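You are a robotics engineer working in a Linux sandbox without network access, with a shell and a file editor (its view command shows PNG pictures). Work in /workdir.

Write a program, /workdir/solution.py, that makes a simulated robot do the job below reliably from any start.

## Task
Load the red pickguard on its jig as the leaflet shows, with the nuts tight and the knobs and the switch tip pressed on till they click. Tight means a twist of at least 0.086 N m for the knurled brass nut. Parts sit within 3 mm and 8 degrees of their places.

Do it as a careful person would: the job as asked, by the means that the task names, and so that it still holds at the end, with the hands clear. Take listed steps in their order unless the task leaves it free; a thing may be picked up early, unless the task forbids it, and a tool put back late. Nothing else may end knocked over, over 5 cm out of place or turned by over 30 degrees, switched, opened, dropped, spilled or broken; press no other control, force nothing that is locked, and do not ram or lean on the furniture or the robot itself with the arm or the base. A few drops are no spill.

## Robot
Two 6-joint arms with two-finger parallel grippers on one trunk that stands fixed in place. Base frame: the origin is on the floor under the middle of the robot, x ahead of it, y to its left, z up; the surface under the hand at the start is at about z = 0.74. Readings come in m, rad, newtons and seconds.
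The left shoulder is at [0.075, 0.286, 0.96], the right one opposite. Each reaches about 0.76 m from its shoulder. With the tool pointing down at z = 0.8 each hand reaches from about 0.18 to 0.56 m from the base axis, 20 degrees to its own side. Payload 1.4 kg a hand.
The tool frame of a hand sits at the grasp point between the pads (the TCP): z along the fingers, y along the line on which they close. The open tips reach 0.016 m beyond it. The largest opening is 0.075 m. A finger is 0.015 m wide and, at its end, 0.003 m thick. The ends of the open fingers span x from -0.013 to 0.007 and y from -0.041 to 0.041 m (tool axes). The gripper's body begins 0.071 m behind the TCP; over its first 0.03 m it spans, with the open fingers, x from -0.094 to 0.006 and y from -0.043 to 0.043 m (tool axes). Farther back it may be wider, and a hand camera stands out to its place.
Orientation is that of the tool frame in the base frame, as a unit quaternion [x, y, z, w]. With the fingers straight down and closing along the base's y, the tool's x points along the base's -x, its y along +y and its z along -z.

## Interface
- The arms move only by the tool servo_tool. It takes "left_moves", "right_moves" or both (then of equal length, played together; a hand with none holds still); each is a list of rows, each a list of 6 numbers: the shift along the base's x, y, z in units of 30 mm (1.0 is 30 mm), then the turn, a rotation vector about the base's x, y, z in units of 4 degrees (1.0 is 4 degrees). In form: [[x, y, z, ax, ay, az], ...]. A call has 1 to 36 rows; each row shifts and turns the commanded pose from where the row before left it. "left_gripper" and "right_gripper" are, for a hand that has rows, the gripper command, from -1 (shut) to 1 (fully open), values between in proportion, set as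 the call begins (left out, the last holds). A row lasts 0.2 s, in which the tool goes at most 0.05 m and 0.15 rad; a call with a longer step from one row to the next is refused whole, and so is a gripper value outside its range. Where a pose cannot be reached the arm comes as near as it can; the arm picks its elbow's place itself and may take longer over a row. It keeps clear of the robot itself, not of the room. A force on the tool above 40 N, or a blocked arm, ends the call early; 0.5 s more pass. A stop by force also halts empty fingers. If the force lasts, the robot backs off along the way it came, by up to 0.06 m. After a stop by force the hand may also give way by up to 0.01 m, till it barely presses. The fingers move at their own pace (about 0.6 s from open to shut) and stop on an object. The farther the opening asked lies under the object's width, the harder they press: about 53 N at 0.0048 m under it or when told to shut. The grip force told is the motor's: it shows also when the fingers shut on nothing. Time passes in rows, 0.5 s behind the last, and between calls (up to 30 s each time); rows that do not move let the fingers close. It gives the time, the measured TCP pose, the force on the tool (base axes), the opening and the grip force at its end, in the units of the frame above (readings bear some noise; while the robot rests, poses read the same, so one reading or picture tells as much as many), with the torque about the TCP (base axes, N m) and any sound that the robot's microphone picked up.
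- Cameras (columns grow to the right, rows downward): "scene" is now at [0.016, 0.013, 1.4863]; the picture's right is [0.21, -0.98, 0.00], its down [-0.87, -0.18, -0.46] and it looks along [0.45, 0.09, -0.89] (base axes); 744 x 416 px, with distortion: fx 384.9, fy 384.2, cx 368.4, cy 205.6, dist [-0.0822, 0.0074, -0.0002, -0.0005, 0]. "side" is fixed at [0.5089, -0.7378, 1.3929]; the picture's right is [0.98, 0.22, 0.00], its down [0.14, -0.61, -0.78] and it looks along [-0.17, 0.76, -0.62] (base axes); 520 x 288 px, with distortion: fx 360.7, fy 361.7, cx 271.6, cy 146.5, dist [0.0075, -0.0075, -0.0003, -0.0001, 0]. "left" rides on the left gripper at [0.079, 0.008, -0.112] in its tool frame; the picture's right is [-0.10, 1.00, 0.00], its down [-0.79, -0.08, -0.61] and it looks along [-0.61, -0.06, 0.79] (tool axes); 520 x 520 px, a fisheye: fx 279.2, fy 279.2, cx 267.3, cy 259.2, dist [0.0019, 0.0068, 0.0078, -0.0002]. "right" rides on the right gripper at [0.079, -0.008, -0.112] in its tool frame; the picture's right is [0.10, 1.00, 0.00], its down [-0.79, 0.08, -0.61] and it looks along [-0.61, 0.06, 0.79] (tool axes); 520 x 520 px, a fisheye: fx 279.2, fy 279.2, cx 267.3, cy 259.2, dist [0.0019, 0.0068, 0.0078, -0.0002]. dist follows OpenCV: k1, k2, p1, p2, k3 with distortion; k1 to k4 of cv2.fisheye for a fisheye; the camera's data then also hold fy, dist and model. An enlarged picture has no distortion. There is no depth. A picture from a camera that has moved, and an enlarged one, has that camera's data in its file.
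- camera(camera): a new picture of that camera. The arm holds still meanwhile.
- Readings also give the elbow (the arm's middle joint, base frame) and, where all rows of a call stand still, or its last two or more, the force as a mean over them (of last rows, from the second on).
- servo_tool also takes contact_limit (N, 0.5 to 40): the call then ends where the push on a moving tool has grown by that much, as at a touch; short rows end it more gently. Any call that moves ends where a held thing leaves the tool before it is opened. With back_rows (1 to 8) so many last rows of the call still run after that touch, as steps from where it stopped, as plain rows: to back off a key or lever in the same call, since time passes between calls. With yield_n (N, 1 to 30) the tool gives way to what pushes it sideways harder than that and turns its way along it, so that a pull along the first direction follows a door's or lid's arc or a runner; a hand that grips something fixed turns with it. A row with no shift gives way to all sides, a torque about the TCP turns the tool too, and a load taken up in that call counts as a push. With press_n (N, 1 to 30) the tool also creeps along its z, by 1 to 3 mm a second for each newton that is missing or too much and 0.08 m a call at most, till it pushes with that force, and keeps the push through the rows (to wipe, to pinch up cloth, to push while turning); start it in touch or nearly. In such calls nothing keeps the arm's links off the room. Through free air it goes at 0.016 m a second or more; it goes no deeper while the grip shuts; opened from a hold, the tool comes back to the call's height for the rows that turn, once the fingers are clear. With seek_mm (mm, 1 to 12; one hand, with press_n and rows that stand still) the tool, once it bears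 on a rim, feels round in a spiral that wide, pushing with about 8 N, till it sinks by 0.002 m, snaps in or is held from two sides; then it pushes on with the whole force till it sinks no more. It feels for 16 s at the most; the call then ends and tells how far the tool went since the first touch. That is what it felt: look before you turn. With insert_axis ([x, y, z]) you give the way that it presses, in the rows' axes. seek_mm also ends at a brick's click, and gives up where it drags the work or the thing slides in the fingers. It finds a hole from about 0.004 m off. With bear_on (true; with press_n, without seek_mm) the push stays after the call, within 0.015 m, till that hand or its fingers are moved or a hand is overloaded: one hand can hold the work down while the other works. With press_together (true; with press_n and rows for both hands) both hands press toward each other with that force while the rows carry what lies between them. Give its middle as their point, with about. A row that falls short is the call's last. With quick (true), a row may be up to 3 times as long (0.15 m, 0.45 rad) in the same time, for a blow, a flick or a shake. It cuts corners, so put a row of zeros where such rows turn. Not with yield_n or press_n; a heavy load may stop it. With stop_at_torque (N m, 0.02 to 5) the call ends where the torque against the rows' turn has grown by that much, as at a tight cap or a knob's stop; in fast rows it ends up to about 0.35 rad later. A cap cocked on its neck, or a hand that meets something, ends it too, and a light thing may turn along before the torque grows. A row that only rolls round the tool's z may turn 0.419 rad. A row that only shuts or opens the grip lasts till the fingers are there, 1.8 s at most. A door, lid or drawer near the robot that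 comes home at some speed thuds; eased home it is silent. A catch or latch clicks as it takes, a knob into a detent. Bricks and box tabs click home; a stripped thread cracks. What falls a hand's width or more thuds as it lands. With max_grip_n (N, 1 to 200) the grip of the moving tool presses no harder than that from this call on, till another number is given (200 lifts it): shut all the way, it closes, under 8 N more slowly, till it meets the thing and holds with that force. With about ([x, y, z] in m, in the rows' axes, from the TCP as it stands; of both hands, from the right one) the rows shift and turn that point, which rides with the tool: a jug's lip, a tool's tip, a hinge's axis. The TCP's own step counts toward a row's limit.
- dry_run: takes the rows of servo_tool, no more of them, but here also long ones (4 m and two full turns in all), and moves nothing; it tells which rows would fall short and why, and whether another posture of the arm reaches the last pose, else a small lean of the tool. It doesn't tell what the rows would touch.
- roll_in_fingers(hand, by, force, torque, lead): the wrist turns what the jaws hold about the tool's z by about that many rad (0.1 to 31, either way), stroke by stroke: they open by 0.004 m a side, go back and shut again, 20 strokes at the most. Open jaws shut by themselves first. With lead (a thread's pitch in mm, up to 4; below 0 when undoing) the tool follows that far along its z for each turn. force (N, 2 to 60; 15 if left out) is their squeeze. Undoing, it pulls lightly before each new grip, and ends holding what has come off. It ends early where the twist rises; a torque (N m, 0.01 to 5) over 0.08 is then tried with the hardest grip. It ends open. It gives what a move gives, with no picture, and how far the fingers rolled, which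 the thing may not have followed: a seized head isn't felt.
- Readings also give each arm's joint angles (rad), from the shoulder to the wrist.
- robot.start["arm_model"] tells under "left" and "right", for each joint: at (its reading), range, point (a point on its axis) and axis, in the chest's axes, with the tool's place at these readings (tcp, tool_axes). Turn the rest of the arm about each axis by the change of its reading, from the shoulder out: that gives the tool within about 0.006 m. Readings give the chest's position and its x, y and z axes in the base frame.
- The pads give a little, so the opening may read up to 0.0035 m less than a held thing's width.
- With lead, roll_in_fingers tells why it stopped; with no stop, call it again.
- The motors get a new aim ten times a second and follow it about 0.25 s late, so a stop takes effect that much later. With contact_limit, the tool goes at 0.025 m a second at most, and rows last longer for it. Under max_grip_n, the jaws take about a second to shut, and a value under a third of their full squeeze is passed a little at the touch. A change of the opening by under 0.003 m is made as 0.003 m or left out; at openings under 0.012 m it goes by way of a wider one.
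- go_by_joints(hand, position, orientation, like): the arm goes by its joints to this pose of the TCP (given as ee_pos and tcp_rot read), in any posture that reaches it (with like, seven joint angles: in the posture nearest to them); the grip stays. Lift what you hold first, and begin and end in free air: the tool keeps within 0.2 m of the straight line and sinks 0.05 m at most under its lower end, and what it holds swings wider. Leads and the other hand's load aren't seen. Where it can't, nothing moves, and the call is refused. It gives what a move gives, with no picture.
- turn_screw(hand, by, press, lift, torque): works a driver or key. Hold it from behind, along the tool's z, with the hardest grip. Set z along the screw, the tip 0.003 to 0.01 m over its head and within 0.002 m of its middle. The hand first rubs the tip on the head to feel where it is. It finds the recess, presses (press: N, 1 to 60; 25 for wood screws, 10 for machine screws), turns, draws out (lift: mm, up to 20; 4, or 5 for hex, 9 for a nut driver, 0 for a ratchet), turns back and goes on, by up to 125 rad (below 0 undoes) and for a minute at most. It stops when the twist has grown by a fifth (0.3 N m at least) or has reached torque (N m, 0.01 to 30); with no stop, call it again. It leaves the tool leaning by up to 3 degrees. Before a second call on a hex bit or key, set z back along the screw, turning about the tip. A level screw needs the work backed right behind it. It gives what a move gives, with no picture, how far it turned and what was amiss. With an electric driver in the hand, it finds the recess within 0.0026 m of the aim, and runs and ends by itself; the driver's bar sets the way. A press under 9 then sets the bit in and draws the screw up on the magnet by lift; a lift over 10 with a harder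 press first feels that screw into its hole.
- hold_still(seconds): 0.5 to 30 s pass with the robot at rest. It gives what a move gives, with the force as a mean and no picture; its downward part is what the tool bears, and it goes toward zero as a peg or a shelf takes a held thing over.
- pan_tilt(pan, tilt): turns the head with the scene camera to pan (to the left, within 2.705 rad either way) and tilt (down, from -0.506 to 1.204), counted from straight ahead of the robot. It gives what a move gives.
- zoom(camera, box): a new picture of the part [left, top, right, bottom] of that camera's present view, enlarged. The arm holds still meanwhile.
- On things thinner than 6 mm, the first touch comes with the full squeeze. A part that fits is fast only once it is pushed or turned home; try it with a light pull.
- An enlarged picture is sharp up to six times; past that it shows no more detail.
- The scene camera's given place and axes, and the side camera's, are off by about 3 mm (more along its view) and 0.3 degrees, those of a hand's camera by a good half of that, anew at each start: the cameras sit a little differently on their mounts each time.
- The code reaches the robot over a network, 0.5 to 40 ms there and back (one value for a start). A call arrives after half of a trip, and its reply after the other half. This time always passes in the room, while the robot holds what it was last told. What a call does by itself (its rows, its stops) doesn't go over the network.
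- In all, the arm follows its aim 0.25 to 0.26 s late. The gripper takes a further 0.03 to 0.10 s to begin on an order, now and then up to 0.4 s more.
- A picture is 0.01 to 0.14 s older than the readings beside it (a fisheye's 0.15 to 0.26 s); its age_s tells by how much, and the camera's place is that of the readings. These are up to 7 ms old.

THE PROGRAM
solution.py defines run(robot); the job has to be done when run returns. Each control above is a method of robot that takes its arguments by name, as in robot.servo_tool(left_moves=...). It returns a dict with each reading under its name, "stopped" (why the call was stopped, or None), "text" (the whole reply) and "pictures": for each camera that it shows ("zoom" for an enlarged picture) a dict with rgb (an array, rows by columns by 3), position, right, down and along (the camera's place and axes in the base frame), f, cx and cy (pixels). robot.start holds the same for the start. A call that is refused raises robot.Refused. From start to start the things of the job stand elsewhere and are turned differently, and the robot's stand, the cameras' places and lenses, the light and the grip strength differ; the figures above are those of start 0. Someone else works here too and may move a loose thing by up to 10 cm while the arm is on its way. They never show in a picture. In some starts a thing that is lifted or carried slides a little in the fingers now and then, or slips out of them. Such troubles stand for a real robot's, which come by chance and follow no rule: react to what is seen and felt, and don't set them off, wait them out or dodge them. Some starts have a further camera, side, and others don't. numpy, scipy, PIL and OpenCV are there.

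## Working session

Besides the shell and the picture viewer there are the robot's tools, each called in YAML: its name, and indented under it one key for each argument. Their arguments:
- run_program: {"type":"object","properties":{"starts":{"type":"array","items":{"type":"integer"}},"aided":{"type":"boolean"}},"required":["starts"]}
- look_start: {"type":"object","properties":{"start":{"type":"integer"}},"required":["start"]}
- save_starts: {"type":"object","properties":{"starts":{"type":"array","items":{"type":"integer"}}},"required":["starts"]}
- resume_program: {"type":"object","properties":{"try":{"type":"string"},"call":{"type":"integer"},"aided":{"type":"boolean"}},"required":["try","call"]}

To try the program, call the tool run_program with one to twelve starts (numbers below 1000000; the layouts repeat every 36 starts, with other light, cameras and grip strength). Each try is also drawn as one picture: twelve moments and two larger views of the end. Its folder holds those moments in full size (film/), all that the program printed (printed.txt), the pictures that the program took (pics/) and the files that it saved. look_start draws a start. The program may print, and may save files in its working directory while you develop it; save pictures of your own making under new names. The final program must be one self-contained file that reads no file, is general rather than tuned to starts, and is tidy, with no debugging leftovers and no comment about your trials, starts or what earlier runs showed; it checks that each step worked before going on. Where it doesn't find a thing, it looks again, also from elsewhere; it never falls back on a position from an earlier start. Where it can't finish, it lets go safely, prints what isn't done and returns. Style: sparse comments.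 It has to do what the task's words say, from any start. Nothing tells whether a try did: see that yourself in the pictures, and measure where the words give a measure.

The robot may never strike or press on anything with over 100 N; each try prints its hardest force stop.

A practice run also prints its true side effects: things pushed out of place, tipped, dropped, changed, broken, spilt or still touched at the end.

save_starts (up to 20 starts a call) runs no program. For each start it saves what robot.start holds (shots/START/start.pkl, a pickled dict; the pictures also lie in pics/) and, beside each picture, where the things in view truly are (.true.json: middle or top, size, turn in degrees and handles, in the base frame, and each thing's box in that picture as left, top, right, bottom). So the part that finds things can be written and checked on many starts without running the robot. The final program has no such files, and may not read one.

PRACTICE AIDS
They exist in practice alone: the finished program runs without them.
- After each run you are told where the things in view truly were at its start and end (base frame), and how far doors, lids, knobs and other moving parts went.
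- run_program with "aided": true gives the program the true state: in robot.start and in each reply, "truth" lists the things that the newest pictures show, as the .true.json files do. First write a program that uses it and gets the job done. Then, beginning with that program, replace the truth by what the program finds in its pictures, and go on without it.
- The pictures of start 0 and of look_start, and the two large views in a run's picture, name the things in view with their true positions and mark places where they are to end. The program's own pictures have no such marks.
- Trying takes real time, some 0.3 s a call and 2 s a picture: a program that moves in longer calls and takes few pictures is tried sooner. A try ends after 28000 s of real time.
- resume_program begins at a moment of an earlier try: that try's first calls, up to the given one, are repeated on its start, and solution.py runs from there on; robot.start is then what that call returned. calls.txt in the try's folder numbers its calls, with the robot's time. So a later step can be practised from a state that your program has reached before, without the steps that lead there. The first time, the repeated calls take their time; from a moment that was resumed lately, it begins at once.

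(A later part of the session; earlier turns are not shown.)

```bash
cd /workdir/dev && cat p6_arm.py p7_plan.py
```

```text
FULL_OPENING = 0.075
STIFFNESS = np.array([80.0, 80.0, 80.0, 10.0, 10.0, 10.0])
SLACK = np.array([2.3, 0.7, 0.3, 0.3, 1.0, 0.5]) * 1e-3
MOST_LEAD = np.array([4, 6, 6, 30, 30, 15]) * 1e-3
# Calibration: joint offsets, the root's displacement, the camera's displacement, sag for each N m.
MODEL_MEAN = np.r_[np.zeros(18), 0, 0.7, 0.7, 5, 20, 0] * 1e-3
MODEL_SIGMA = np.r_[30, 30, 30, 60, 60, 60, 10, 10, 10, 12, 12, 12, 2, 2, 2, 3.5, 3.5, 3.5, 0.1, 0.5, 0.7, 4, 15, 0.1] * 1e-3


class Failed(Exception):
    pass


def eased(q0, q1, side, step=0.035, turn=0.11):
    """Joint values along a straight way in joint space, slow at both ends."""
    probes = [fk(side, q0 + (q1 - q0) * s) for s in np.linspace(0, 1, 7)]
    gaps = np.array([difference(a, b) for a, b in zip(probes, probes[1:])])
    n = 6 * max(np.linalg.norm(gaps[:, :3], axis=1).max() / step, np.linalg.norm(gaps[:, 3:], axis=1).max() / turn)
    speeds = np.ones(int(np.ceil(n)) + 2)
    speeds[[0, -1]], speeds[-2] = 0.3, 0.7
    return [q0 + (q1 - q0) * s for s in np.cumsum(speeds) / speeds.sum()]


class Arm:
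    """One arm: its readings, where they put the hand in the workplace, and moves that allow for friction."""

    def __init__(self, robot, side):
        self.robot, self.side = robot, side
        self.model, self.drift = MODEL_MEAN.copy(), np.eye(4)
        self.play, self.bias, self.drag = np.zeros(6), np.zeros(6), np.zeros(6)
        self.q, self.heard, self.stop, self.wood = None, "", None, None
        self.read(robot.start)
        self.aim, self.lost = fk(side, self.q), True
        self.opening, self.calm, self.lead = FULL_OPENING, True, np.zeros(6)

    def read(self, reply):
        j = np.array(reply[self.side + "_joint angles"])[[0, 1, 3, 4, 5, 6]] - [0, 0, 0, 0, PI / 2, 0]
        q = j * ([-1, 1, 1, 1, 1, 1] if self.side == "left" else [1, 1, 1, 1, -1, -1])
        T, J = fk(self.side, q), jacobian(self.side, q)
        turn = Rotation.from_quat(reply[self.side + "_tcp_rot"]).as_matrix() @ T[:3, :3].T
        miss = np.r_[reply[self.side + "_ee_pos"] - T[:3, 3], rotvec(turn)]
        spread = np.diag([0.01, 0.01, 0.01, 1.5, 1.5, 1.5])
        self.note(q + J.T @ np.linalg.solve(J @ J.T + spread, miss))
        self.width, self.twist = reply[self.side + "_width"], reply[self.side + "_moment"][2]
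        self.heard += reply.get("heard") or ""
        self.reply = reply
        return reply

    def note(self, q):
        if self.q is not None:
            self.play = np.clip(self.play + q - self.q, -SLACK, SLACK)
        self.q = q

    def true_pose(self, q, play, model):
        bent = q - play + model[:6] + model[18:] * gravity_torque(self.side, q)
        return self.root(model) @ fk(self.side, bent)

    def root(self, model):
        return self.drift @ pose(ARM_ROOT[self.side]) @ nudge(model[6:12]) @ pose(-ARM_ROOT[self.side])

    def tool(self, q=None):
        return self.true_pose(self.q if q is None else q, self.play, self.model)

    def rough_joints(self, T):
        return ik(self.side, inv(self.root(self.model)) @ T) - self.model[:6] - self.model[18:] * [0, 9, 5, 0.5, 0, 0]

    def joints(self, T):
        q = ik(self.side, inv(self.root(self.model)) @ T) - self.model[:6]
        if not np.isfinite(q).all():
            raise Failed("a pose is out of reach")
        q = q - self.model[18:] * gravity_torque(self.side, q)
        return q + np.clip(self.play + q - self.q, -SLACK, SLACK)

    def friction(self, q):
        load = np.abs(gravity_torque(self.side, q))
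        return np.array([3.0, 1.3 * load[1], 8.0, 3.5 + 5 * load[3], 5.0, 5.0]) * 1e-3 + self.drag

    def resync(self):
        """Makes the commanded pose known again, and takes off any push."""
        self.aim, self.lost = fk(self.side, self.q + self.bias), False
        self.read(self.robot.go_by_joints(hand=self.side, position=self.aim[:3, 3].tolist(),
                                          orientation=Rotation.from_matrix(self.aim[:3, :3]).as_quat().tolist()))

    def rows(self, aims):
        rows = []
        for q in aims:
            T = fk(self.side, np.clip(q, JOINT_LOW + 0.002, JOINT_HIGH - 0.002))
            row = np.r_[(T[:3, 3] - self.aim[:3, 3]) / 0.03, rotvec(T[:3, :3] @ self.aim[:3, :3].T) / np.radians(4)]
            parts = int(max(norm(row[:3]) / 1.6, norm(row[3:]) / 2.1)) + 1
            rows += [(row.round(9) / parts).tolist()] * parts
            self.aim = T
        return rows

    def send(self, aims, still=0, **options):
        """Plays joint aims; tells whether all of them ran."""
        if self.lost:
            self.resync()
        rows, self.calm = self.rows(aims) + [[0.0] * 6] * still, still > 1 or not aims
        for i in range(0, len(rows), 36):
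            reply = self.read(self.robot.servo_tool(**{self.side + "_moves": rows[i:i + 36]}, **options))
            self.stop = reply["stopped"]
            if self.stop or any("out of reach" in key for key in reply):
                self.lost = True
                return False
        return True

    def follow(self, path, push=None, still=0, **options):
        """Goes through these joint values, each joint led by its friction; push adds a force row by row."""
        if self.lost:
            self.resync()
        aims, before, start = [], self.q, self.q
        for i, q in enumerate(path):
            way = np.clip((q - before) / 0.0006, -1, 1) * (np.abs(path[-1] - start) + 4 * np.abs(q - before) > 0.002)
            aims.append(q + way * self.friction(q) + self.bias + (0 if push is None else push[i]))
            before = q
        for q in path[:-1]:
            self.note(q)
        done = self.send(aims, still, **options)
        if done and push is None:
            self.learn(aims[-1], way, 0.08)
        return done

    def learn(self, aim, way, rate):
        miss = np.clip(aim - self.q - way * self.friction(self.q) - self.bias, -0.008, 0.008) * (np.abs(way) == 1)
        self.bias = np.clip(self.bias + rate * miss, -0.02, 0.02)
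        self.drag = np.clip(self.drag + rate * miss * way, -0.002, 0.008)

    def step(self, change, growth=0.0015):
        """One small move of some joints; the others rest in the middle of their friction."""
        way, before = np.sign(change), self.q
        self.lead = np.where(self.lead * way > 0, self.lead, 0)
        self.send([self.q + change + way * 0.85 * self.friction(self.q) + self.bias + self.lead])
        stuck = (self.q - before) * way < 0.3 * np.abs(change)
        self.lead = np.clip(self.lead + growth * way * stuck, -MOST_LEAD, MOST_LEAD) * np.where(stuck, 1, 0.5)

    def line(self, T, step=0.012):
        A = self.tool()
        shift, turn = T[:3, 3] - A[:3, 3], rotvec(T[:3, :3] @ A[:3, :3].T)
        speeds = np.ones(int(max(norm(shift) / step, norm(turn) / 0.08)) + 2)
        speeds[-1] = 0.4
        return [self.joints(pose(A[:3, 3] + s * shift, rot(s * turn) @ A[:3, :3])) for s in np.cumsum(speeds) / speeds.sum()]

    def move(self, T, step=0.012, **options):
        if not self.follow(self.line(T, step), **options) or norm((self.tool() - T)[:3, 3]) > 0.012:
            raise Failed("the %s arm was stopped" % self.side)

    def settle(self, goal, hold=np.eye(4), within=0.001, reach=0.02, rise=0.0, tries=6):
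        """Small steps of shoulder and wrist till a frame held by the hand is at goal; gives what is left.

        reach weighs the heading. With rise, it stops that high, where the shoulder alone would carry it on to goal."""
        for attempt in range(tries + 1):
            P, J = self.tool() @ hold, jacobian(self.side, self.q, hold[:3, 3])
            miss = np.r_[goal[:3, 3] - P[:3, 3], rotvec(goal[:3, :3] @ P[:3, :3].T)[2] * (reach > 0)]
            slope = J[:2, 1] / J[2, 1] * (rise > 0)
            miss[:3] -= np.r_[slope * miss[2], -rise]
            error = max(norm(miss[:2]), abs(miss[3]) * reach)
            level = abs(miss[2]) < max(0.4 * rise, within)
            if (level and error < within) or attempt == tries:
                return error
            J = np.vstack([J[:2] - np.outer(slope, J[2]), J[2], J[5]])
            joints, aims = ([3, 4, 5], [0, 1, 3]) if level else ([1, 3, 4, 5], [0, 1, 2, 3])
            change = np.zeros(6)
            change[joints] = np.linalg.solve(J[np.ix_(aims, joints)], miss[aims])
            self.step(change * (np.abs(change) * [0, 0.5, 0, 0.25, 0.18, reach] > 0.5 * within))

    def feel(self, goal, hold, reach, sink, tries=12):
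        """Lowers a held frame lightly onto goal's level and slides it toward goal; tells whether it sank in."""
        for _ in range(tries):
            P, J = self.tool() @ hold, jacobian(self.side, self.q, hold[:3, 3])
            miss = np.r_[goal[:3, 3] - P[:3, 3], rotvec(goal[:3, :3] @ P[:3, :3].T)[2] * (reach > 0)]
            if miss[2] > sink:
                return True
            miss[:2] -= J[:2, 1] / J[2, 1] * min(miss[2], 0)
            change = np.zeros(6)
            change[3:] = np.linalg.solve(J[[0, 1, 5], 3:], miss[[0, 1, 3]])
            change *= np.abs(change) * [0, 0, 0, 0.25, 0.18, reach] > 0.00015
            change[1] = (miss[2] - sink - 0.001) / J[2, 1]
            self.step(change, 0.003)
        return goal[2, 3] - (self.tool() @ hold)[2, 3] > sink

    def yielding(self, force, point, torque=(0, 0, 0)):
        """How far the joints' aims must lie beyond the joints for a point of the tool to push with this force."""
        return jacobian(self.side, self.q, point).T @ np.r_[force, torque] / STIFFNESS

    def swing(self, T, axis, angle, force=0.0, step=0.14):
        """Turns the tool from pose T about a vertical axis while it bears down; tells whether it got there."""
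        speeds = np.ones(int(abs(angle) / step) + 1 + (abs(angle) > 0.5))
        speeds[[0, -1]] = 0.6
        path = [self.joints(turned(T, a, axis)) for a in angle * np.cumsum(speeds) / speeds.sum()]
        push = [jacobian(self.side, q, apply(inv(T), axis))[2] * -force / STIFFNESS for q in path]
        return self.follow(path, push if force else None)

    def steady_twist(self):
        twists = [self.twist]
        for _ in range(3):
            self.send([], still=1)
            twists.append(self.twist)
        return np.mean(twists)

    def grip_options(self, opening):
        self.opening = float(np.clip(opening, 0, FULL_OPENING))
        return {self.side + "_gripper": 2 * self.opening / FULL_OPENING - 1}

    def grip(self, opening, **options):
        self.send([], still=1, **self.grip_options(opening), **options)

    def picture(self, point, radius):
        """An enlarged picture of a ball round a point, with the camera's true pose."""
        if not self.calm:
            self.send([], still=1)
        lens = self.lens()
        local = apply(inv(lens.T), point)
        half = float(np.clip(lens.f[0] * np.arctan2(radius, norm(local)), 42, 200))
        u, v = np.clip(lens.pixels(local), half, lens.w - half)
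        reply = self.robot.zoom(camera=self.side, box=[u - half, v - half, u + half, v + half])
        if self.side + "_ee_pos" in reply:
            self.read(reply)
        view = View(reply["pictures"]["zoom"])
        view.arm, view.mount, view.width = self, inv(fk(self.side, self.q)) @ view.T, self.width
        view.q, view.play = self.q, self.play
        self.place_view(view)
        return view

    def mount_error(self, model):
        return pose(CAMERA_PLACE) @ nudge(model[12:18]) @ pose(-CAMERA_PLACE)

    def place_view(self, view):
        view.tool = self.true_pose(view.q, view.play, self.model)
        view.T = view.tool @ self.mount_error(self.model) @ view.mount

    def lens(self, tool=None):
        view = View(self.robot.start["pictures"][self.side])
        first = pose(self.robot.start[self.side + "_ee_pos"],
                     Rotation.from_quat(self.robot.start[self.side + "_tcp_rot"]).as_matrix())
        view.T = (self.tool() if tool is None else tool) @ self.mount_error(self.model) @ inv(first) @ view.T
        return view

    def calibrate(self, sightings):
        """Fits the model to pictures: each gives a known pose as seen from the camera, and how sure that is."""
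        def misses(model):
            out = [(model - MODEL_MEAN) / MODEL_SIGMA]
            for view, seen, anchor, weight in sightings:
                camera = self.true_pose(view.q, view.play, model) @ self.mount_error(model) @ view.mount
                out.append(weight @ difference(camera @ seen, anchor))
            return np.concatenate(out)

        self.model = least_squares(misses, self.model, x_scale=MODEL_SIGMA, loss="soft_l1", f_scale=2.0, max_nfev=8).x
        return float(np.sqrt(np.mean(misses(self.model) ** 2)))


CAMERA_PLACE = np.array([0.079, 0.0, -0.112])


CELL = 0.001
MAP_LOW, MAP_SIZE = np.array([0.0, -0.75]), (1000, 1600)
SLAB_LOW, SLAB_HIGH = np.array([-0.3, -0.435, 0.798]), np.array([0.163, 0.435, 0.863])
HAND_FAR = np.linalg.norm(HAND[:, [0, 2]] - [2, 16], axis=1) * MM
LEANS = np.radians([-30, -22, -12, 0, 12, 22, 32, 42, 50])
HOVER = 0.028


def map_cells(xy):
    return np.round((np.asarray(xy)[..., :2] - MAP_LOW) / CELL).astype(np.int32)


class Relief:
    """The heights of all that stands on the table, and copies of them that are widened by some mm."""

    def __init__(self, ground, things):
        self.heights = ground.copy()
        for thing in things:
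            for solid in thing.shape.solids:
                corners = apply(thing.pose, solid.corners)
                cells = map_cells(corners)
                low = np.clip(cells.min(0), 0, MAP_SIZE)
                patch = self.heights[low[0]:cells[:, 0].max() + 1, low[1]:cells[:, 1].max() + 1]
                if patch.size:
                    mask = cv2.fillConvexPoly(np.zeros(patch.shape, np.uint8), cv2.convexHull((cells - low)[:, ::-1].astype(np.int32)), 1)
                    patch[mask > 0] = np.maximum(patch[mask > 0], corners[:, 2].max())
        self.widened = {}

    def height(self, pts, spread):
        if spread not in self.widened:
            self.widened[spread] = cv2.dilate(self.heights, cv2.getStructuringElement(cv2.MORPH_ELLIPSE, (2 * spread + 1,) * 2))
        cells = np.clip(map_cells(pts), 0, np.array(MAP_SIZE) - 1)
        return self.widened[spread][cells[..., 0], cells[..., 1]]

    def room(self, tools, opening, spread=2):
        """How far each of these hands could sink before it comes too near to anything."""
        pts = hand_in(tools, opening)
        near = HAND_FAR < 0.045
        gaps = [pts[:, part, 2] - self.height(pts[:, part], s) - 0.05 * np.maximum(HAND_FAR[part] - 0.012, 0)
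                for part, s in ((near, spread), (~near, spread + 6))]
        return np.minimum(gaps[0].min(1), gaps[1].min(1))


def hand_in(tools, opening):
    pts = np.einsum("nij,pj->npi", tools[:, :3, :3], HAND[:, :3] * MM) + tools[:, None, :3, 3]
    return pts + (np.reshape(opening, (-1, 1)) * HAND[:, 3])[..., None] * tools[:, None, :3, 1]


def slab_gap(arm, tools, opening):
    """Distance from the robot's own platform, by the worse of the true pose and the read one."""
    def gaps_of(poses, openings):
        pts = hand_in(poses, openings)
        outside = np.maximum(SLAB_LOW - pts, pts - SLAB_HIGH)
        return (np.linalg.norm(np.maximum(outside, 0), axis=-1) + np.minimum(outside.max(-1), 0)).min(1)

    opening, gaps = np.broadcast_to(opening, len(tools)), np.full(len(tools), 0.1)
    near = np.flatnonzero(tools[:, 0, 3] < 0.38)
    gaps[near] = gaps_of(tools[near], opening[near])
    near = np.flatnonzero((gaps > 0) & (gaps < 0.035))
    if len(near):
        read = np.array([fk(arm.side, q) for q in np.nan_to_num(arm.rough_joints(tools[near]))])
        gaps[near] = np.minimum(gaps[near], gaps_of(read, opening[near]))
    return gaps


HOME = np.array([0, 0.2, 1.55, 1.2, 0, 0])
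PARKED = {"left": np.array([1.9, 0.2, 1.55, 1.39, 0, 0]), "right": np.array([-1.9, 0.2, 1.55, 1.39, 0, 0])}


def finger_pose(point, direction, lean):
    """The tool's pose with its lowest corner at point's height and the fingertips' middle over point."""
    R = rot_y(-lean) @ DOWN
    side = np.c_[FINGER_SIDE[:, 0], np.zeros(len(FINGER_SIDE)), FINGER_SIDE[:, 1]] @ R.T
    rim = np.vstack([np.linspace(side[i - 1], side[i], 60) for i in range(3)])
    tip = rim[rim[:, 2] < rim[:, 2].min() + 3.5]
    turn = rot_z(direction - PI / 2)
    return pose(point - turn @ [(tip[:, 0].min() + tip[:, 0].max()) / 2, 0, tip[:, 2].min()] * MM, turn @ R)


Grasps = namedtuple("Grasps", "poses widths leans costs")


def upright_grasps(kind):
    """Tool poses in the axes of an upright part."""
    rows = []
    for grip in kind.grips:
        for direction in np.radians(grip.directions):
            for place in grip.places:
                for lean in LEANS:
                    T = finger_pose(np.r_[place, grip.tips] * MM, direction, lean)
                    rows.append((T, grip.width * MM, lean, grip.cost + 0.01 * norm(np.subtract(place, grip.places[0])) + 0.6 * (lean - 0.1) ** 2))
    return Grasps(*map(np.array, zip(*rows)))


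def gape(width):
    return np.minimum(width + 0.014, FULL_OPENING)


def ease(arm, tools, widths, relief, rise=HOVER):
    """The cost of bringing the hand down to each of these poses; infinite where it can't be done."""
    shape = tools.shape[:-2]
    tools, opening = tools.reshape(-1, 4, 4), np.broadcast_to(gape(widths), shape).ravel()
    above = pose((0, 0, rise)) @ tools
    margin = np.minimum(joint_margin(arm.rough_joints(tools)), joint_margin(arm.rough_joints(above)))
    cost = np.full(len(tools), np.inf)
    for chunk in np.array_split(np.flatnonzero(margin > 0.035), 1 + len(tools) // 4000):
        chunk = chunk[relief.room(tools[chunk], opening[chunk]) > -0.0005]
        gap = np.minimum(slab_gap(arm, tools[chunk], opening[chunk]), slab_gap(arm, above[chunk], opening[chunk]))
        tight = relief.room(tools[chunk], opening[chunk], 6) < -0.0005
        cost[chunk] = (np.where(gap > 0.005, 0, np.inf) + 40 * np.maximum(0.02 - gap, 0) + 0.6 * tight
                       + 5 * np.maximum(0.2 - margin[chunk], 0))
    return cost.reshape(shape)


Leg = namedtuple("Leg", "arm grasp width goal final")


def plan_legs(arms, grasps, start, goals, spots, relief, last=None, depth=3):
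    """The cheapest first carry on the way from start to one of the goals, by way of spots on the table.

    last(arm) gives an extra cost for each goal and grasp of the final carry."""
    def costs(poses):
        return np.array([ease(arm, poses[:, None] @ grasps.poses, grasps.widths, relief) for arm in arms])

    at_start, at_goal = costs(start[None])[:, 0], costs(goals)
    if last:
        at_goal = at_goal + np.array([last(arm) for arm in arms])
    finish = at_goal.min(1) + grasps.costs
    direct = at_start + finish
    a, g = np.unravel_index(direct.argmin(), direct.shape)
    best = (direct[a, g], Leg(arms[a], grasps.poses[g], grasps.widths[g], goals[at_goal[a, :, g].argmin()], True))
    if best[0] > 1.0 and len(spots):
        at_spot = costs(spots) + 0.5 * grasps.costs
        remaining = (at_spot + finish[:, None]).min((0, 2))
        for _ in range(depth - 2):
            onward = (at_spot + remaining[:, None]).min(1)
            remaining = np.minimum(remaining, 1.2 + (at_spot + onward[:, None]).min((0, 2)))
        total = 1.2 + at_start[:, None] + at_spot + remaining[:, None]
        a, s, g = np.unravel_index(total.argmin(), total.shape)
        if total[a, s, g] < best[0]:
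            best = (total[a, s, g], Leg(arms[a], grasps.poses[g], grasps.widths[g], spots[s], False))
    return best[1] if np.isfinite(best[0]) else None


def longest_stroke(arms, axis, width, relief, near):
    """The arm, first pose and angle of the longest clockwise turn of the fingertips about a point."""
    angles, options = np.arange(0, -4 * PI, -0.07), []
    for lean in np.radians([0, 12, 22, 32, 42]):
        first = finger_pose(axis, 0.0, lean)
        tools = np.array([turned(first, a, axis) for a in angles])
        for arm in arms:
            free = np.isfinite(ease(arm, tools, width, relief, 0.006)) & (joint_margin(arm.rough_joints(tools)) > 0.07)
            for start, end in np.flatnonzero(np.diff(np.r_[0, free, 0])).reshape(-1, 2):
                angle = angles[start] - angles[end - 1]
                options.append((angle - 1.5 * lean + 0.4 * (arm is near), arm, tools[start], angle))
    if not options or max(option[3] for option in options) < 0.8:
        raise Failed("no hand can turn the nut")
    return max(options, key=lambda option: option[0])[1:]


def route(arm, goal, relief, opening, load=None):
    """Joint values from where the arm is to goal, over whatever stands between; load is points in the tool's axes."""
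    def lifted(q, rise, pulls=(0.0, 0.3, -0.5, 0.8)):
        T = arm.tool(q)
        inward = unit(np.r_[ARM_ROOT[arm.side][:2] - T[:2, 3], 0])
        for pull in pulls:
            raised_q = arm.rough_joints(shifted(T, rise * (inward * pull + [0, 0, 1]))) - arm.rough_joints(T) + q
            if joint_margin(raised_q) > 0.02 and slab_gap(arm, arm.tool(raised_q)[None], opening)[0] > 0.005:
                return raised_q
        return q

    def spare(a, b):
        tools = np.array([arm.tool(a + (b - a) * s) for s in np.linspace(0, 1, int(np.abs(b - a).max() / 0.025) + 2)])
        near_end = np.linalg.norm(tools[:, None, :2, 3] - ends, axis=-1).min(1) < 0.012
        room = 2 * slab_gap(arm, tools, opening).min()
        for part, spread in ((tools[near_end], 1), (tools[~near_end], 8)):
            room = min(room, relief.room(part, opening, spread).min(initial=1))
            if load is not None:
                pts = np.einsum("nij,pj->npi", part[:, :3, :3], load) + part[:, None, :3, 3]
                room = min(room, (pts[..., 2] - relief.height(pts, spread)).min(initial=1))
        return room

    def ways():
        for rise in (0, 0.012, 0.025, 0.045, 0.07, 0.1, 0.14):
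            yield [lifted(arm.q, rise), lifted(goal, rise)]
        for rise, pulls in ((0.025, (0, 0.3, -0.5)), (0.07, (0, 0.3, -0.5)), (0.14, (0, 0.3, -0.5)), (0.05, (1.5, 0)), (0.1, (1, 0))):
            a, b = lifted(arm.q, rise, pulls), lifted(goal, rise, pulls)
            middle = np.r_[(a[0] + b[0]) / 2, HOME[1:4] + [0.15, 0, -0.2], (a[4:] + b[4:]) / 2]
            yield from ([a, b], [a, middle, b], [a, np.r_[a[0], middle[1:4], a[4:]], np.r_[b[0], middle[1:4], b[4:]], b])

    ends, best = np.array([arm.tool()[:2, 3], arm.tool(goal)[:2, 3]]), (-np.inf, None)
    given = min(spare(arm.q, arm.q), spare(goal, goal))
    for way in ways():
        room = min(spare(a, b) for a, b in zip(way, way[1:]))
        if room > best[0] + 0.001 and min(spare(arm.q, way[0]), spare(way[-1], goal)) > min(given, 0.004) - 0.002:
            best = (room, way)
        if best[0] > 0.012:
            break
    if best[0] < 0:
        raise Failed("there is no clear way for the %s arm" % arm.side)
    stops = [arm.q] + best[1] + [goal]
    return [q for a, b in zip(stops, stops[1:]) if np.abs(b - a).max() > 1e-4 for q in eased(a, b, arm.side)] or [goal]
```

```bash
cd /workdir/dev && cat p8_job.py
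```

```text
# The bench's corners from the jig's middle. Beside it stand other people's things, behind it the wall.
BENCH_LOW, BENCH_HIGH = np.array([-0.225, -0.425]), np.array([0.35, 0.4])
NEIGHBOURS, WALL = 0.07, 0.365

# Each step: kind, where on the jig, and in mm the height of its base when home and where it first touches.
Step = namedtuple("Step", "kind spot seat entry")
STEPS = ([Step(COIL, spot, -8.0, 0.0) for spot in COIL_SPOTS] + [Step(COVER, spot, -5.0, 10.3) for spot in COIL_SPOTS]
         + [Step(POT, spot, -8.0, 0.0) for spot in POT_SPOTS] + [Step(SWITCH, SWITCH_SPOT, -24.0, 0.0)]
         + [Step(GUARD, (0, 0, 0), 5.0, 28.0)] + [Step(NUT, spot, 13.0, 28.0) for spot in POT_SPOTS]
         + [Step(KNOB, spot, 13.7, 28.0) for spot in POT_SPOTS] + [Step(TIP, SWITCH_SPOT, 13.5, 21.7)])
GUARD_TOP = 0.0073
TIGHT = 0.16


def above(T, height):
    return shifted(T, [0, 0, height])


class Bench:
    """What is known of the things on the bench, and the ways of looking at them."""

    def __init__(self, robot):
        self.robot = robot
        self.arms = [Arm(robot, side) for side in SIDES]
        self.active, self.load, self.hold = None, None, None
        self.loose, self.mounted, self.fixtures = [], [], {}

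    def things(self):
        return self.mounted + self.loose + list(self.fixtures.values())

    def relief(self, *without):
        return Relief(self.ground, [thing for thing in self.things() if thing not in without and thing is not self.load])

    def missing(self):
        names = [step.kind.name for step in STEPS[len(self.mounted) - 1:]]
        for thing in self.loose:
            names.remove(thing.name)
        return names

    def park(self):
        arm = self.active
        if arm:
            arm.drift = np.eye(4)
            if not arm.follow(route(arm, PARKED[arm.side], self.relief(), arm.opening)):
                raise Failed("the %s arm was stopped on its way" % arm.side)
            self.active = None

    def travel(self, arm, T, opening=None):
        if self.active is not arm:
            self.park()
            self.active = arm
        load = apply(self.hold, self.load.shape.corners) if self.load else None
        widest = arm.width if self.load else max(arm.opening, opening or 0)
        path = route(arm, arm.joints(T), self.relief(), widest, load)
        if not arm.follow(path, still=3, **({} if opening is None else arm.grip_options(opening))):
            raise Failed("the %s arm was stopped on its way" % arm.side)

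    def scene_view(self, middle=None, zoom=4.0):
        if middle is None:
            view = self.wide = View(self.robot.camera(camera="scene")["pictures"]["scene"])
        else:
            size = np.array([self.wide.w, self.wide.h])
            middle = np.clip(middle, size / zoom / 2, size - size / zoom / 2)
            frame = np.r_[middle - size / zoom / 2, middle + size / zoom / 2]
            view = View(self.robot.zoom(camera="scene", box=frame.tolist())["pictures"]["zoom"])
        view.T = self.scene_error @ view.T
        return view

    def find_jig(self):
        self.jig, self.scene_error = Thing(JIG, flat_pose(0.45, 0.1, JIG_TOP, 0)), np.eye(4)
        for pan in (0.15, -0.3, 0.6):
            self.robot.pan_tilt(pan=pan, tilt=1.05)
            flat = level_view([self.scene_view()], JIG_TOP, (0.1, -0.5), (0.85, 0.7), 0.0015)
            start = best_shift(flat, [turned(self.jig.pose, a, self.jig.centre()) for a in np.arange(-5, 6) * 0.03],
                               lambda *_: JIG.shape.edges, 0.35, 2)[1]
            views = [self.scene_view(self.wide.project(apply(start, [dx, 0, 0])), 4.4) for dx in (-0.08, 0.08)]
            fit = fit_pose(views, lambda *_: JIG.shape.edges, start, start, [0.01] * 3 + [0.008, 0.008, 0.03], (16, 12, 8, 5, 3, 2.5))
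            if fit.support > 0.4:
                break
        else:
            raise Failed("the jig is not in view")
        self.wood = wood_tone(self.wide, Thing(JIG, fit.pose))
        self.jig.pose = flat_pose(*fit.pose[:2, 3], JIG_TOP, yaw_of(fit.pose))
        self.scene_error = self.jig.pose @ inv(fit.pose)
        self.mounted = [self.jig]
        self.low, self.high = self.jig.pose[:2, 3] + BENCH_LOW, self.jig.pose[:2, 3] + BENCH_HIGH
        self.ground = np.full(MAP_SIZE, TABLE + NEIGHBOURS, np.float32)
        self.ground[:, map_cells(self.low)[1]:map_cells(self.high)[1]] = TABLE
        self.ground[map_cells(self.jig.pose[:2, 3] + WALL)[0]:] = TABLE + 1.0

    def bench_views(self):
        """Enlarged pictures from the head that together show the whole bench."""
        wide = self.scene_view()
        grid = np.mgrid[self.low[0]:self.high[0] + 0.04:0.02, self.low[1] - 0.03:self.high[1] + 0.04:0.02].reshape(2, -1).T
        uv = wide.project(raised(grid[grid[:, 0] > SLAB_HIGH[0] + 0.02], TABLE))
        tile, views = np.array([wide.w, wide.h]) / 4 - 14, []
        for row in np.arange(uv[:, 1].min(), uv[:, 1].max(), tile[1]):
            band = uv[(uv[:, 1] > row - 8) & (uv[:, 1] < row + tile[1] + 8), 0]
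            views += [self.scene_view(np.array([column, row]) + tile / 2) for column in np.arange(band.min(), band.max(), tile[0])]
        return views

    def find_large(self, flat, kind, place, turns, reach):
        thing = Thing(kind, self.jig.pose @ pose(place))
        tries = [turned(thing.pose, a, thing.pose[:3, 3]) for a in turns]
        thing.pose = best_shift(flat, tries, lambda view, T: visible_edges(view, thing, T, self.things()), reach, 2)[1]
        fit = fit_thing(flat, thing, self.things(), world_prior(thing.pose, [0.005, 0.005, 0.0005], [0.002, 0.002, 0.05]), (6, 4, 2.5, 2.5))
        thing.pose = fit.pose
        return thing, fit.support

    def survey(self):
        """Finds all that is not on the jig anew, with the head's camera."""
        self.park()
        views, self.loose = self.bench_views(), []
        flat = level_view(views, TABLE, self.low - 0.03, self.high + 0.05, 0.001)
        for name in ("leaflet", "bar"):
            self.fixtures.pop(name, None)
        if GUARD.name in self.missing():
            guard, support = self.find_large(flat, GUARD, (0, 0.15, -0.0085), np.arange(-20, 21) * 0.03, 0.3)
            if support > 0.4:
                self.loose.append(guard)
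                self.fixtures["stand"] = Thing(STAND, guard.pose)
        self.fixtures["leaflet"] = self.find_large(flat, LEAFLET, (0.18, 0, -0.03), np.arange(-8, 9) * 0.02, 0.16)[0]
        bar, support = self.find_large(flat, BAR, (-0.12, -0.24, -0.03), np.arange(0, PI, 0.04), 0.15)
        if support > 0.3:
            self.fixtures["bar"] = bar
        self.search(views, self.low, self.high, self.wood)

    def search(self, views, low, high, wood):
        for support in [None] + [thing for thing in self.things() if thing.name in TOPS]:
            corners = np.array([low, high]) if support is None else apply(support.pose, support.shape.corners)[:, :2]
            start, end = np.maximum(low, corners.min(0)), np.minimum(high, corners.max(0))
            if self.missing() and (end - start > 0.01).all():
                self.loose += find_parts(views, start, end, self.missing(), self.things(), wood, support)

    def viewpoints(self, arm, points, line):
        """For each point a random tool pose whose camera sees it along line, and which of these poses are safe."""
        rng, relief, n = np.random.default_rng(1), self.relief(), len(points)
        turns = Rotation.from_euler("ZYZ", rng.uniform([-PI, 0, -PI], [PI, 0.9, PI], (n, 3))).as_matrix() @ DOWN
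        tools = np.tile(np.eye(4), (n, 1, 1))
        tools[:, :3, :3] = turns
        tools[:, :3, 3] = points - np.einsum("nij,nj->ni", turns, CAMERA_PLACE + np.outer(rng.uniform(0.2, 0.3, n), line))
        q = arm.rough_joints(tools)
        keep = np.flatnonzero((joint_margin(q) > 0.12) & (q[:, 2] > 0.9) & (turns[:, 2] @ line < -0.55))
        return tools, keep[(relief.room(tools[keep], FULL_OPENING, 25) > 0.04) & (slab_gap(arm, tools[keep], FULL_OPENING) > 0.03)]

    def look_round(self):
        """Looks for missing parts with the hands' cameras, first where the head can't see."""
        relief, eye, line = self.relief(), self.wide.T[:3, 3], np.array([-0.26, 0, 0.97])
        patch = np.mgrid[-0.05:0.06:0.02, -0.06:0.07:0.02, 0:1].reshape(3, -1).T
        places = []
        for x in np.linspace(self.low[0] + 0.055, self.high[0] - 0.06, 4):
            for y in np.linspace(self.low[1] + 0.07, self.high[1] - 0.07, 6):
                pts = patch + [x, y, TABLE]
                hidden = SLAB.hides(eye, pts)
                for thing in self.fixtures.values():
                    hidden |= thing.shape.hides(apply(inv(thing.pose), eye), apply(inv(thing.pose), pts))
                if np.mean(relief.height(pts, 1) < TABLE + 0.05) > 0.3:
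                    places.append((np.mean(hidden & (relief.height(pts, 1) < TABLE + 0.002)) < 0.15, x, y))
        for _, x, y in sorted(places):
            if not self.missing():
                return
            point = np.array([x, y, TABLE])
            arm = min(self.arms, key=lambda arm: norm(ARM_ROOT[arm.side] - point))
            tools, keep = self.viewpoints(arm, np.tile(point, (3000, 1)), line)
            if len(keep):
                steep = np.linalg.norm(tools[keep, :3, :3] @ line - [-0.1, 0, -1], axis=1)
                self.travel(arm, tools[keep[(steep + 0.05 * np.abs(arm.rough_joints(tools[keep])[:, 5])).argmin()]], FULL_OPENING)
                self.search([arm.picture(point, 0.125)], np.maximum(self.low, point[:2] - 0.1),
                            np.minimum(self.high, point[:2] + 0.1), arm.wood)

    def fit_mounted(self, view, point, shift, turn, reach=0.0, reaches=(18, 12, 8, 5, 3, 2.5)):
        """Fits the jig with what is on it to a picture; the pose that it gives is that of point."""
        frame = start = pose(point)
        samples = np.vstack([carried(visible_edges(view, thing, thing.pose, self.things()), inv(frame) @ thing.pose)
                             for thing in self.mounted])
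        if reach:
            tries = [above(turned(frame, a, point), h) for a in np.arange(-2, 3) * turn / 2 for h in (-0.7 * reach, 0, 0.7 * reach)]
            start = best_shift(view, tries, lambda *_: samples, 2.2 * reach, 4)[1]
        return fit_pose([view], lambda *_: samples, frame if start is None else start, frame, [shift] * 3 + [turn] * 3, reaches)

    def calibrate(self, arm):
        """Looks at the jig from many sides to learn where this arm's hand truly is."""
        points = self.jig.pose[:3, 3] + np.random.default_rng(2).uniform([-0.1, -0.07, 0], [0.06, 0.07, 0], (3000, 3))
        tools, keep = self.viewpoints(arm, points, np.array([-0.48, 0, 0.88]))
        q = arm.rough_joints(tools)
        chosen = [keep[np.abs(q[keep, 4:]).sum(1).argmin()]]
        while len(chosen) < 9:
            gaps = np.linalg.norm((q[keep, None] - q[chosen]) * [3, 1.5, 1, 1, 1, 0.7], axis=-1).min(1)
            chosen.append(keep[gaps.argmax()])
        sightings, good, woods, here = [], [], [], q[chosen[0]]
        while chosen:
            i = chosen.pop(int(np.abs(q[chosen] - here).max(1).argmin()))
            here = q[i]
            try:
                self.travel(arm, tools[i], FULL_OPENING)
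            except Failed:
                continue
            view, sure = arm.picture(points[i], 0.12), len(good) >= 4
            fit = self.fit_mounted(view, points[i], 0.03, 0.03 if sure else 0.11, 0.006 if sure else 0.018)
            if fit.support > 0.45 and fit.count > 80:
                spread = np.linalg.inv(fit.info + np.eye(6)) + np.diag([0.0003] * 3 + [0.0015] * 3) ** 2
                sightings.append((fit.support, view, inv(view.T) @ fit.pose, pose(points[i]), np.linalg.inv(np.linalg.cholesky(spread))))
                good = [seen[1:] for seen in sightings if seen[0] > 0.8 * max(seen[0] for seen in sightings)]
                woods.append(wood_tone(view, self.jig))
                misfit = arm.calibrate(good)
        if len(good) < 5 or misfit > 2.5:
            raise Failed("the %s hand's camera can't make out the jig" % arm.side)
        arm.wood = np.median(woods, 0)

    def see_loose(self, arm, thing, reach=0.014):
        """Looks at a thing from above and corrects its pose, and whether it stands or lies."""
        view = arm.picture(thing.centre(), thing.shape.radius + reach + 0.006)
        others, fits = [other for other in self.things() if other is not thing], []
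        for kind in [kind for kind in PARTS + (GUARD,) if part_name(kind) == thing.name]:
            trial = Thing(kind, thing.pose)
            if kind.period > PI and kind is not GUARD:
                groups = np.arange(-1, 23).reshape(-1, 3) * PI / 12
            else:
                groups = [(-0.06, 0, 0.06) if kind.period else (0,)]
            starts = [best_shift(view, [turned(trial.pose, a, trial.centre()) for a in group],
                                 lambda view, T: visible_edges(view, trial, T, others), reach) for group in groups]
            for _, T in sorted(starts, key=lambda pair: -pair[0])[:3]:
                if T is not None:
                    sigma = world_prior(T, [0.005, 0.005, 0.001], [0.006, 0.006, 0.1])
                    fit = fit_thing(view, trial, others, sigma, (10, 7, 5, 3, 2.5), T)
                    fits.append((fit.support + 0.04 * (kind is thing.kind), kind, fit.pose))
        support, kind, T = max(fits, key=lambda fit: fit[0], default=(0, None, None))
        if support < 0.37:
            raise Failed("the %s is not where it was" % thing.name)
        thing.become(kind, T)

    def see_held(self, view, wide=False):
        """Corrects where the part lies in the fingers."""
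        thing, frame = self.load, view.tool @ pose((0, 0, 0.01))
        inner = inv(frame) @ view.tool @ self.hold

        def edges(view, T):
            return carried(visible_edges(view, thing, T @ inner, self.things()), inner)

        fit = fit_pose([view], edges, frame, frame, [0.0007] * 3 + [0.02] * 3, (18, 13, 9, 6, 4, 2.5) if wide else (8, 5, 3, 2.5))
        thing.pose = fit.pose @ inner
        self.hold = inv(view.tool) @ thing.pose
        return fit

    def refit(self, view, thing):
        """Corrects the place and heading of a part that stands on the jig, within the play that it has there."""
        sigma = world_prior(thing.pose, [0.0005, 0.0005, 0.00005], [0.0005, 0.0005, 0.02])
        fit = fit_thing(view, thing, self.things(), sigma, (6, 4, 3, 2.5))
        if fit.support > 0.4 and fit.count > 50 and norm(fit.pose[:2, 3] - thing.seat[:2, 3]) < 0.0015:
            thing.pose = fit.pose

    def sight(self, arm, point, radius, target=None, wide=False):
        """One picture that ties the hand to the jig, and the held part to the hand."""
        view = arm.picture(point, radius)
        if self.load:
            self.load.pose = view.tool @ self.hold
        fit = self.fit_mounted(view, point, 0.002, 0.004)
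        if fit.support < 0.3:
            fit = self.fit_mounted(view, point, 0.004, 0.004, 0.004)
        if fit.support < 0.3:
            raise Failed("the jig can't be made out")
        arm.drift = pose(point) @ inv(fit.pose) @ arm.drift
        arm.place_view(view)
        if self.load:
            self.see_held(view, wide)
        if target:
            self.refit(view, target)
        return view
```

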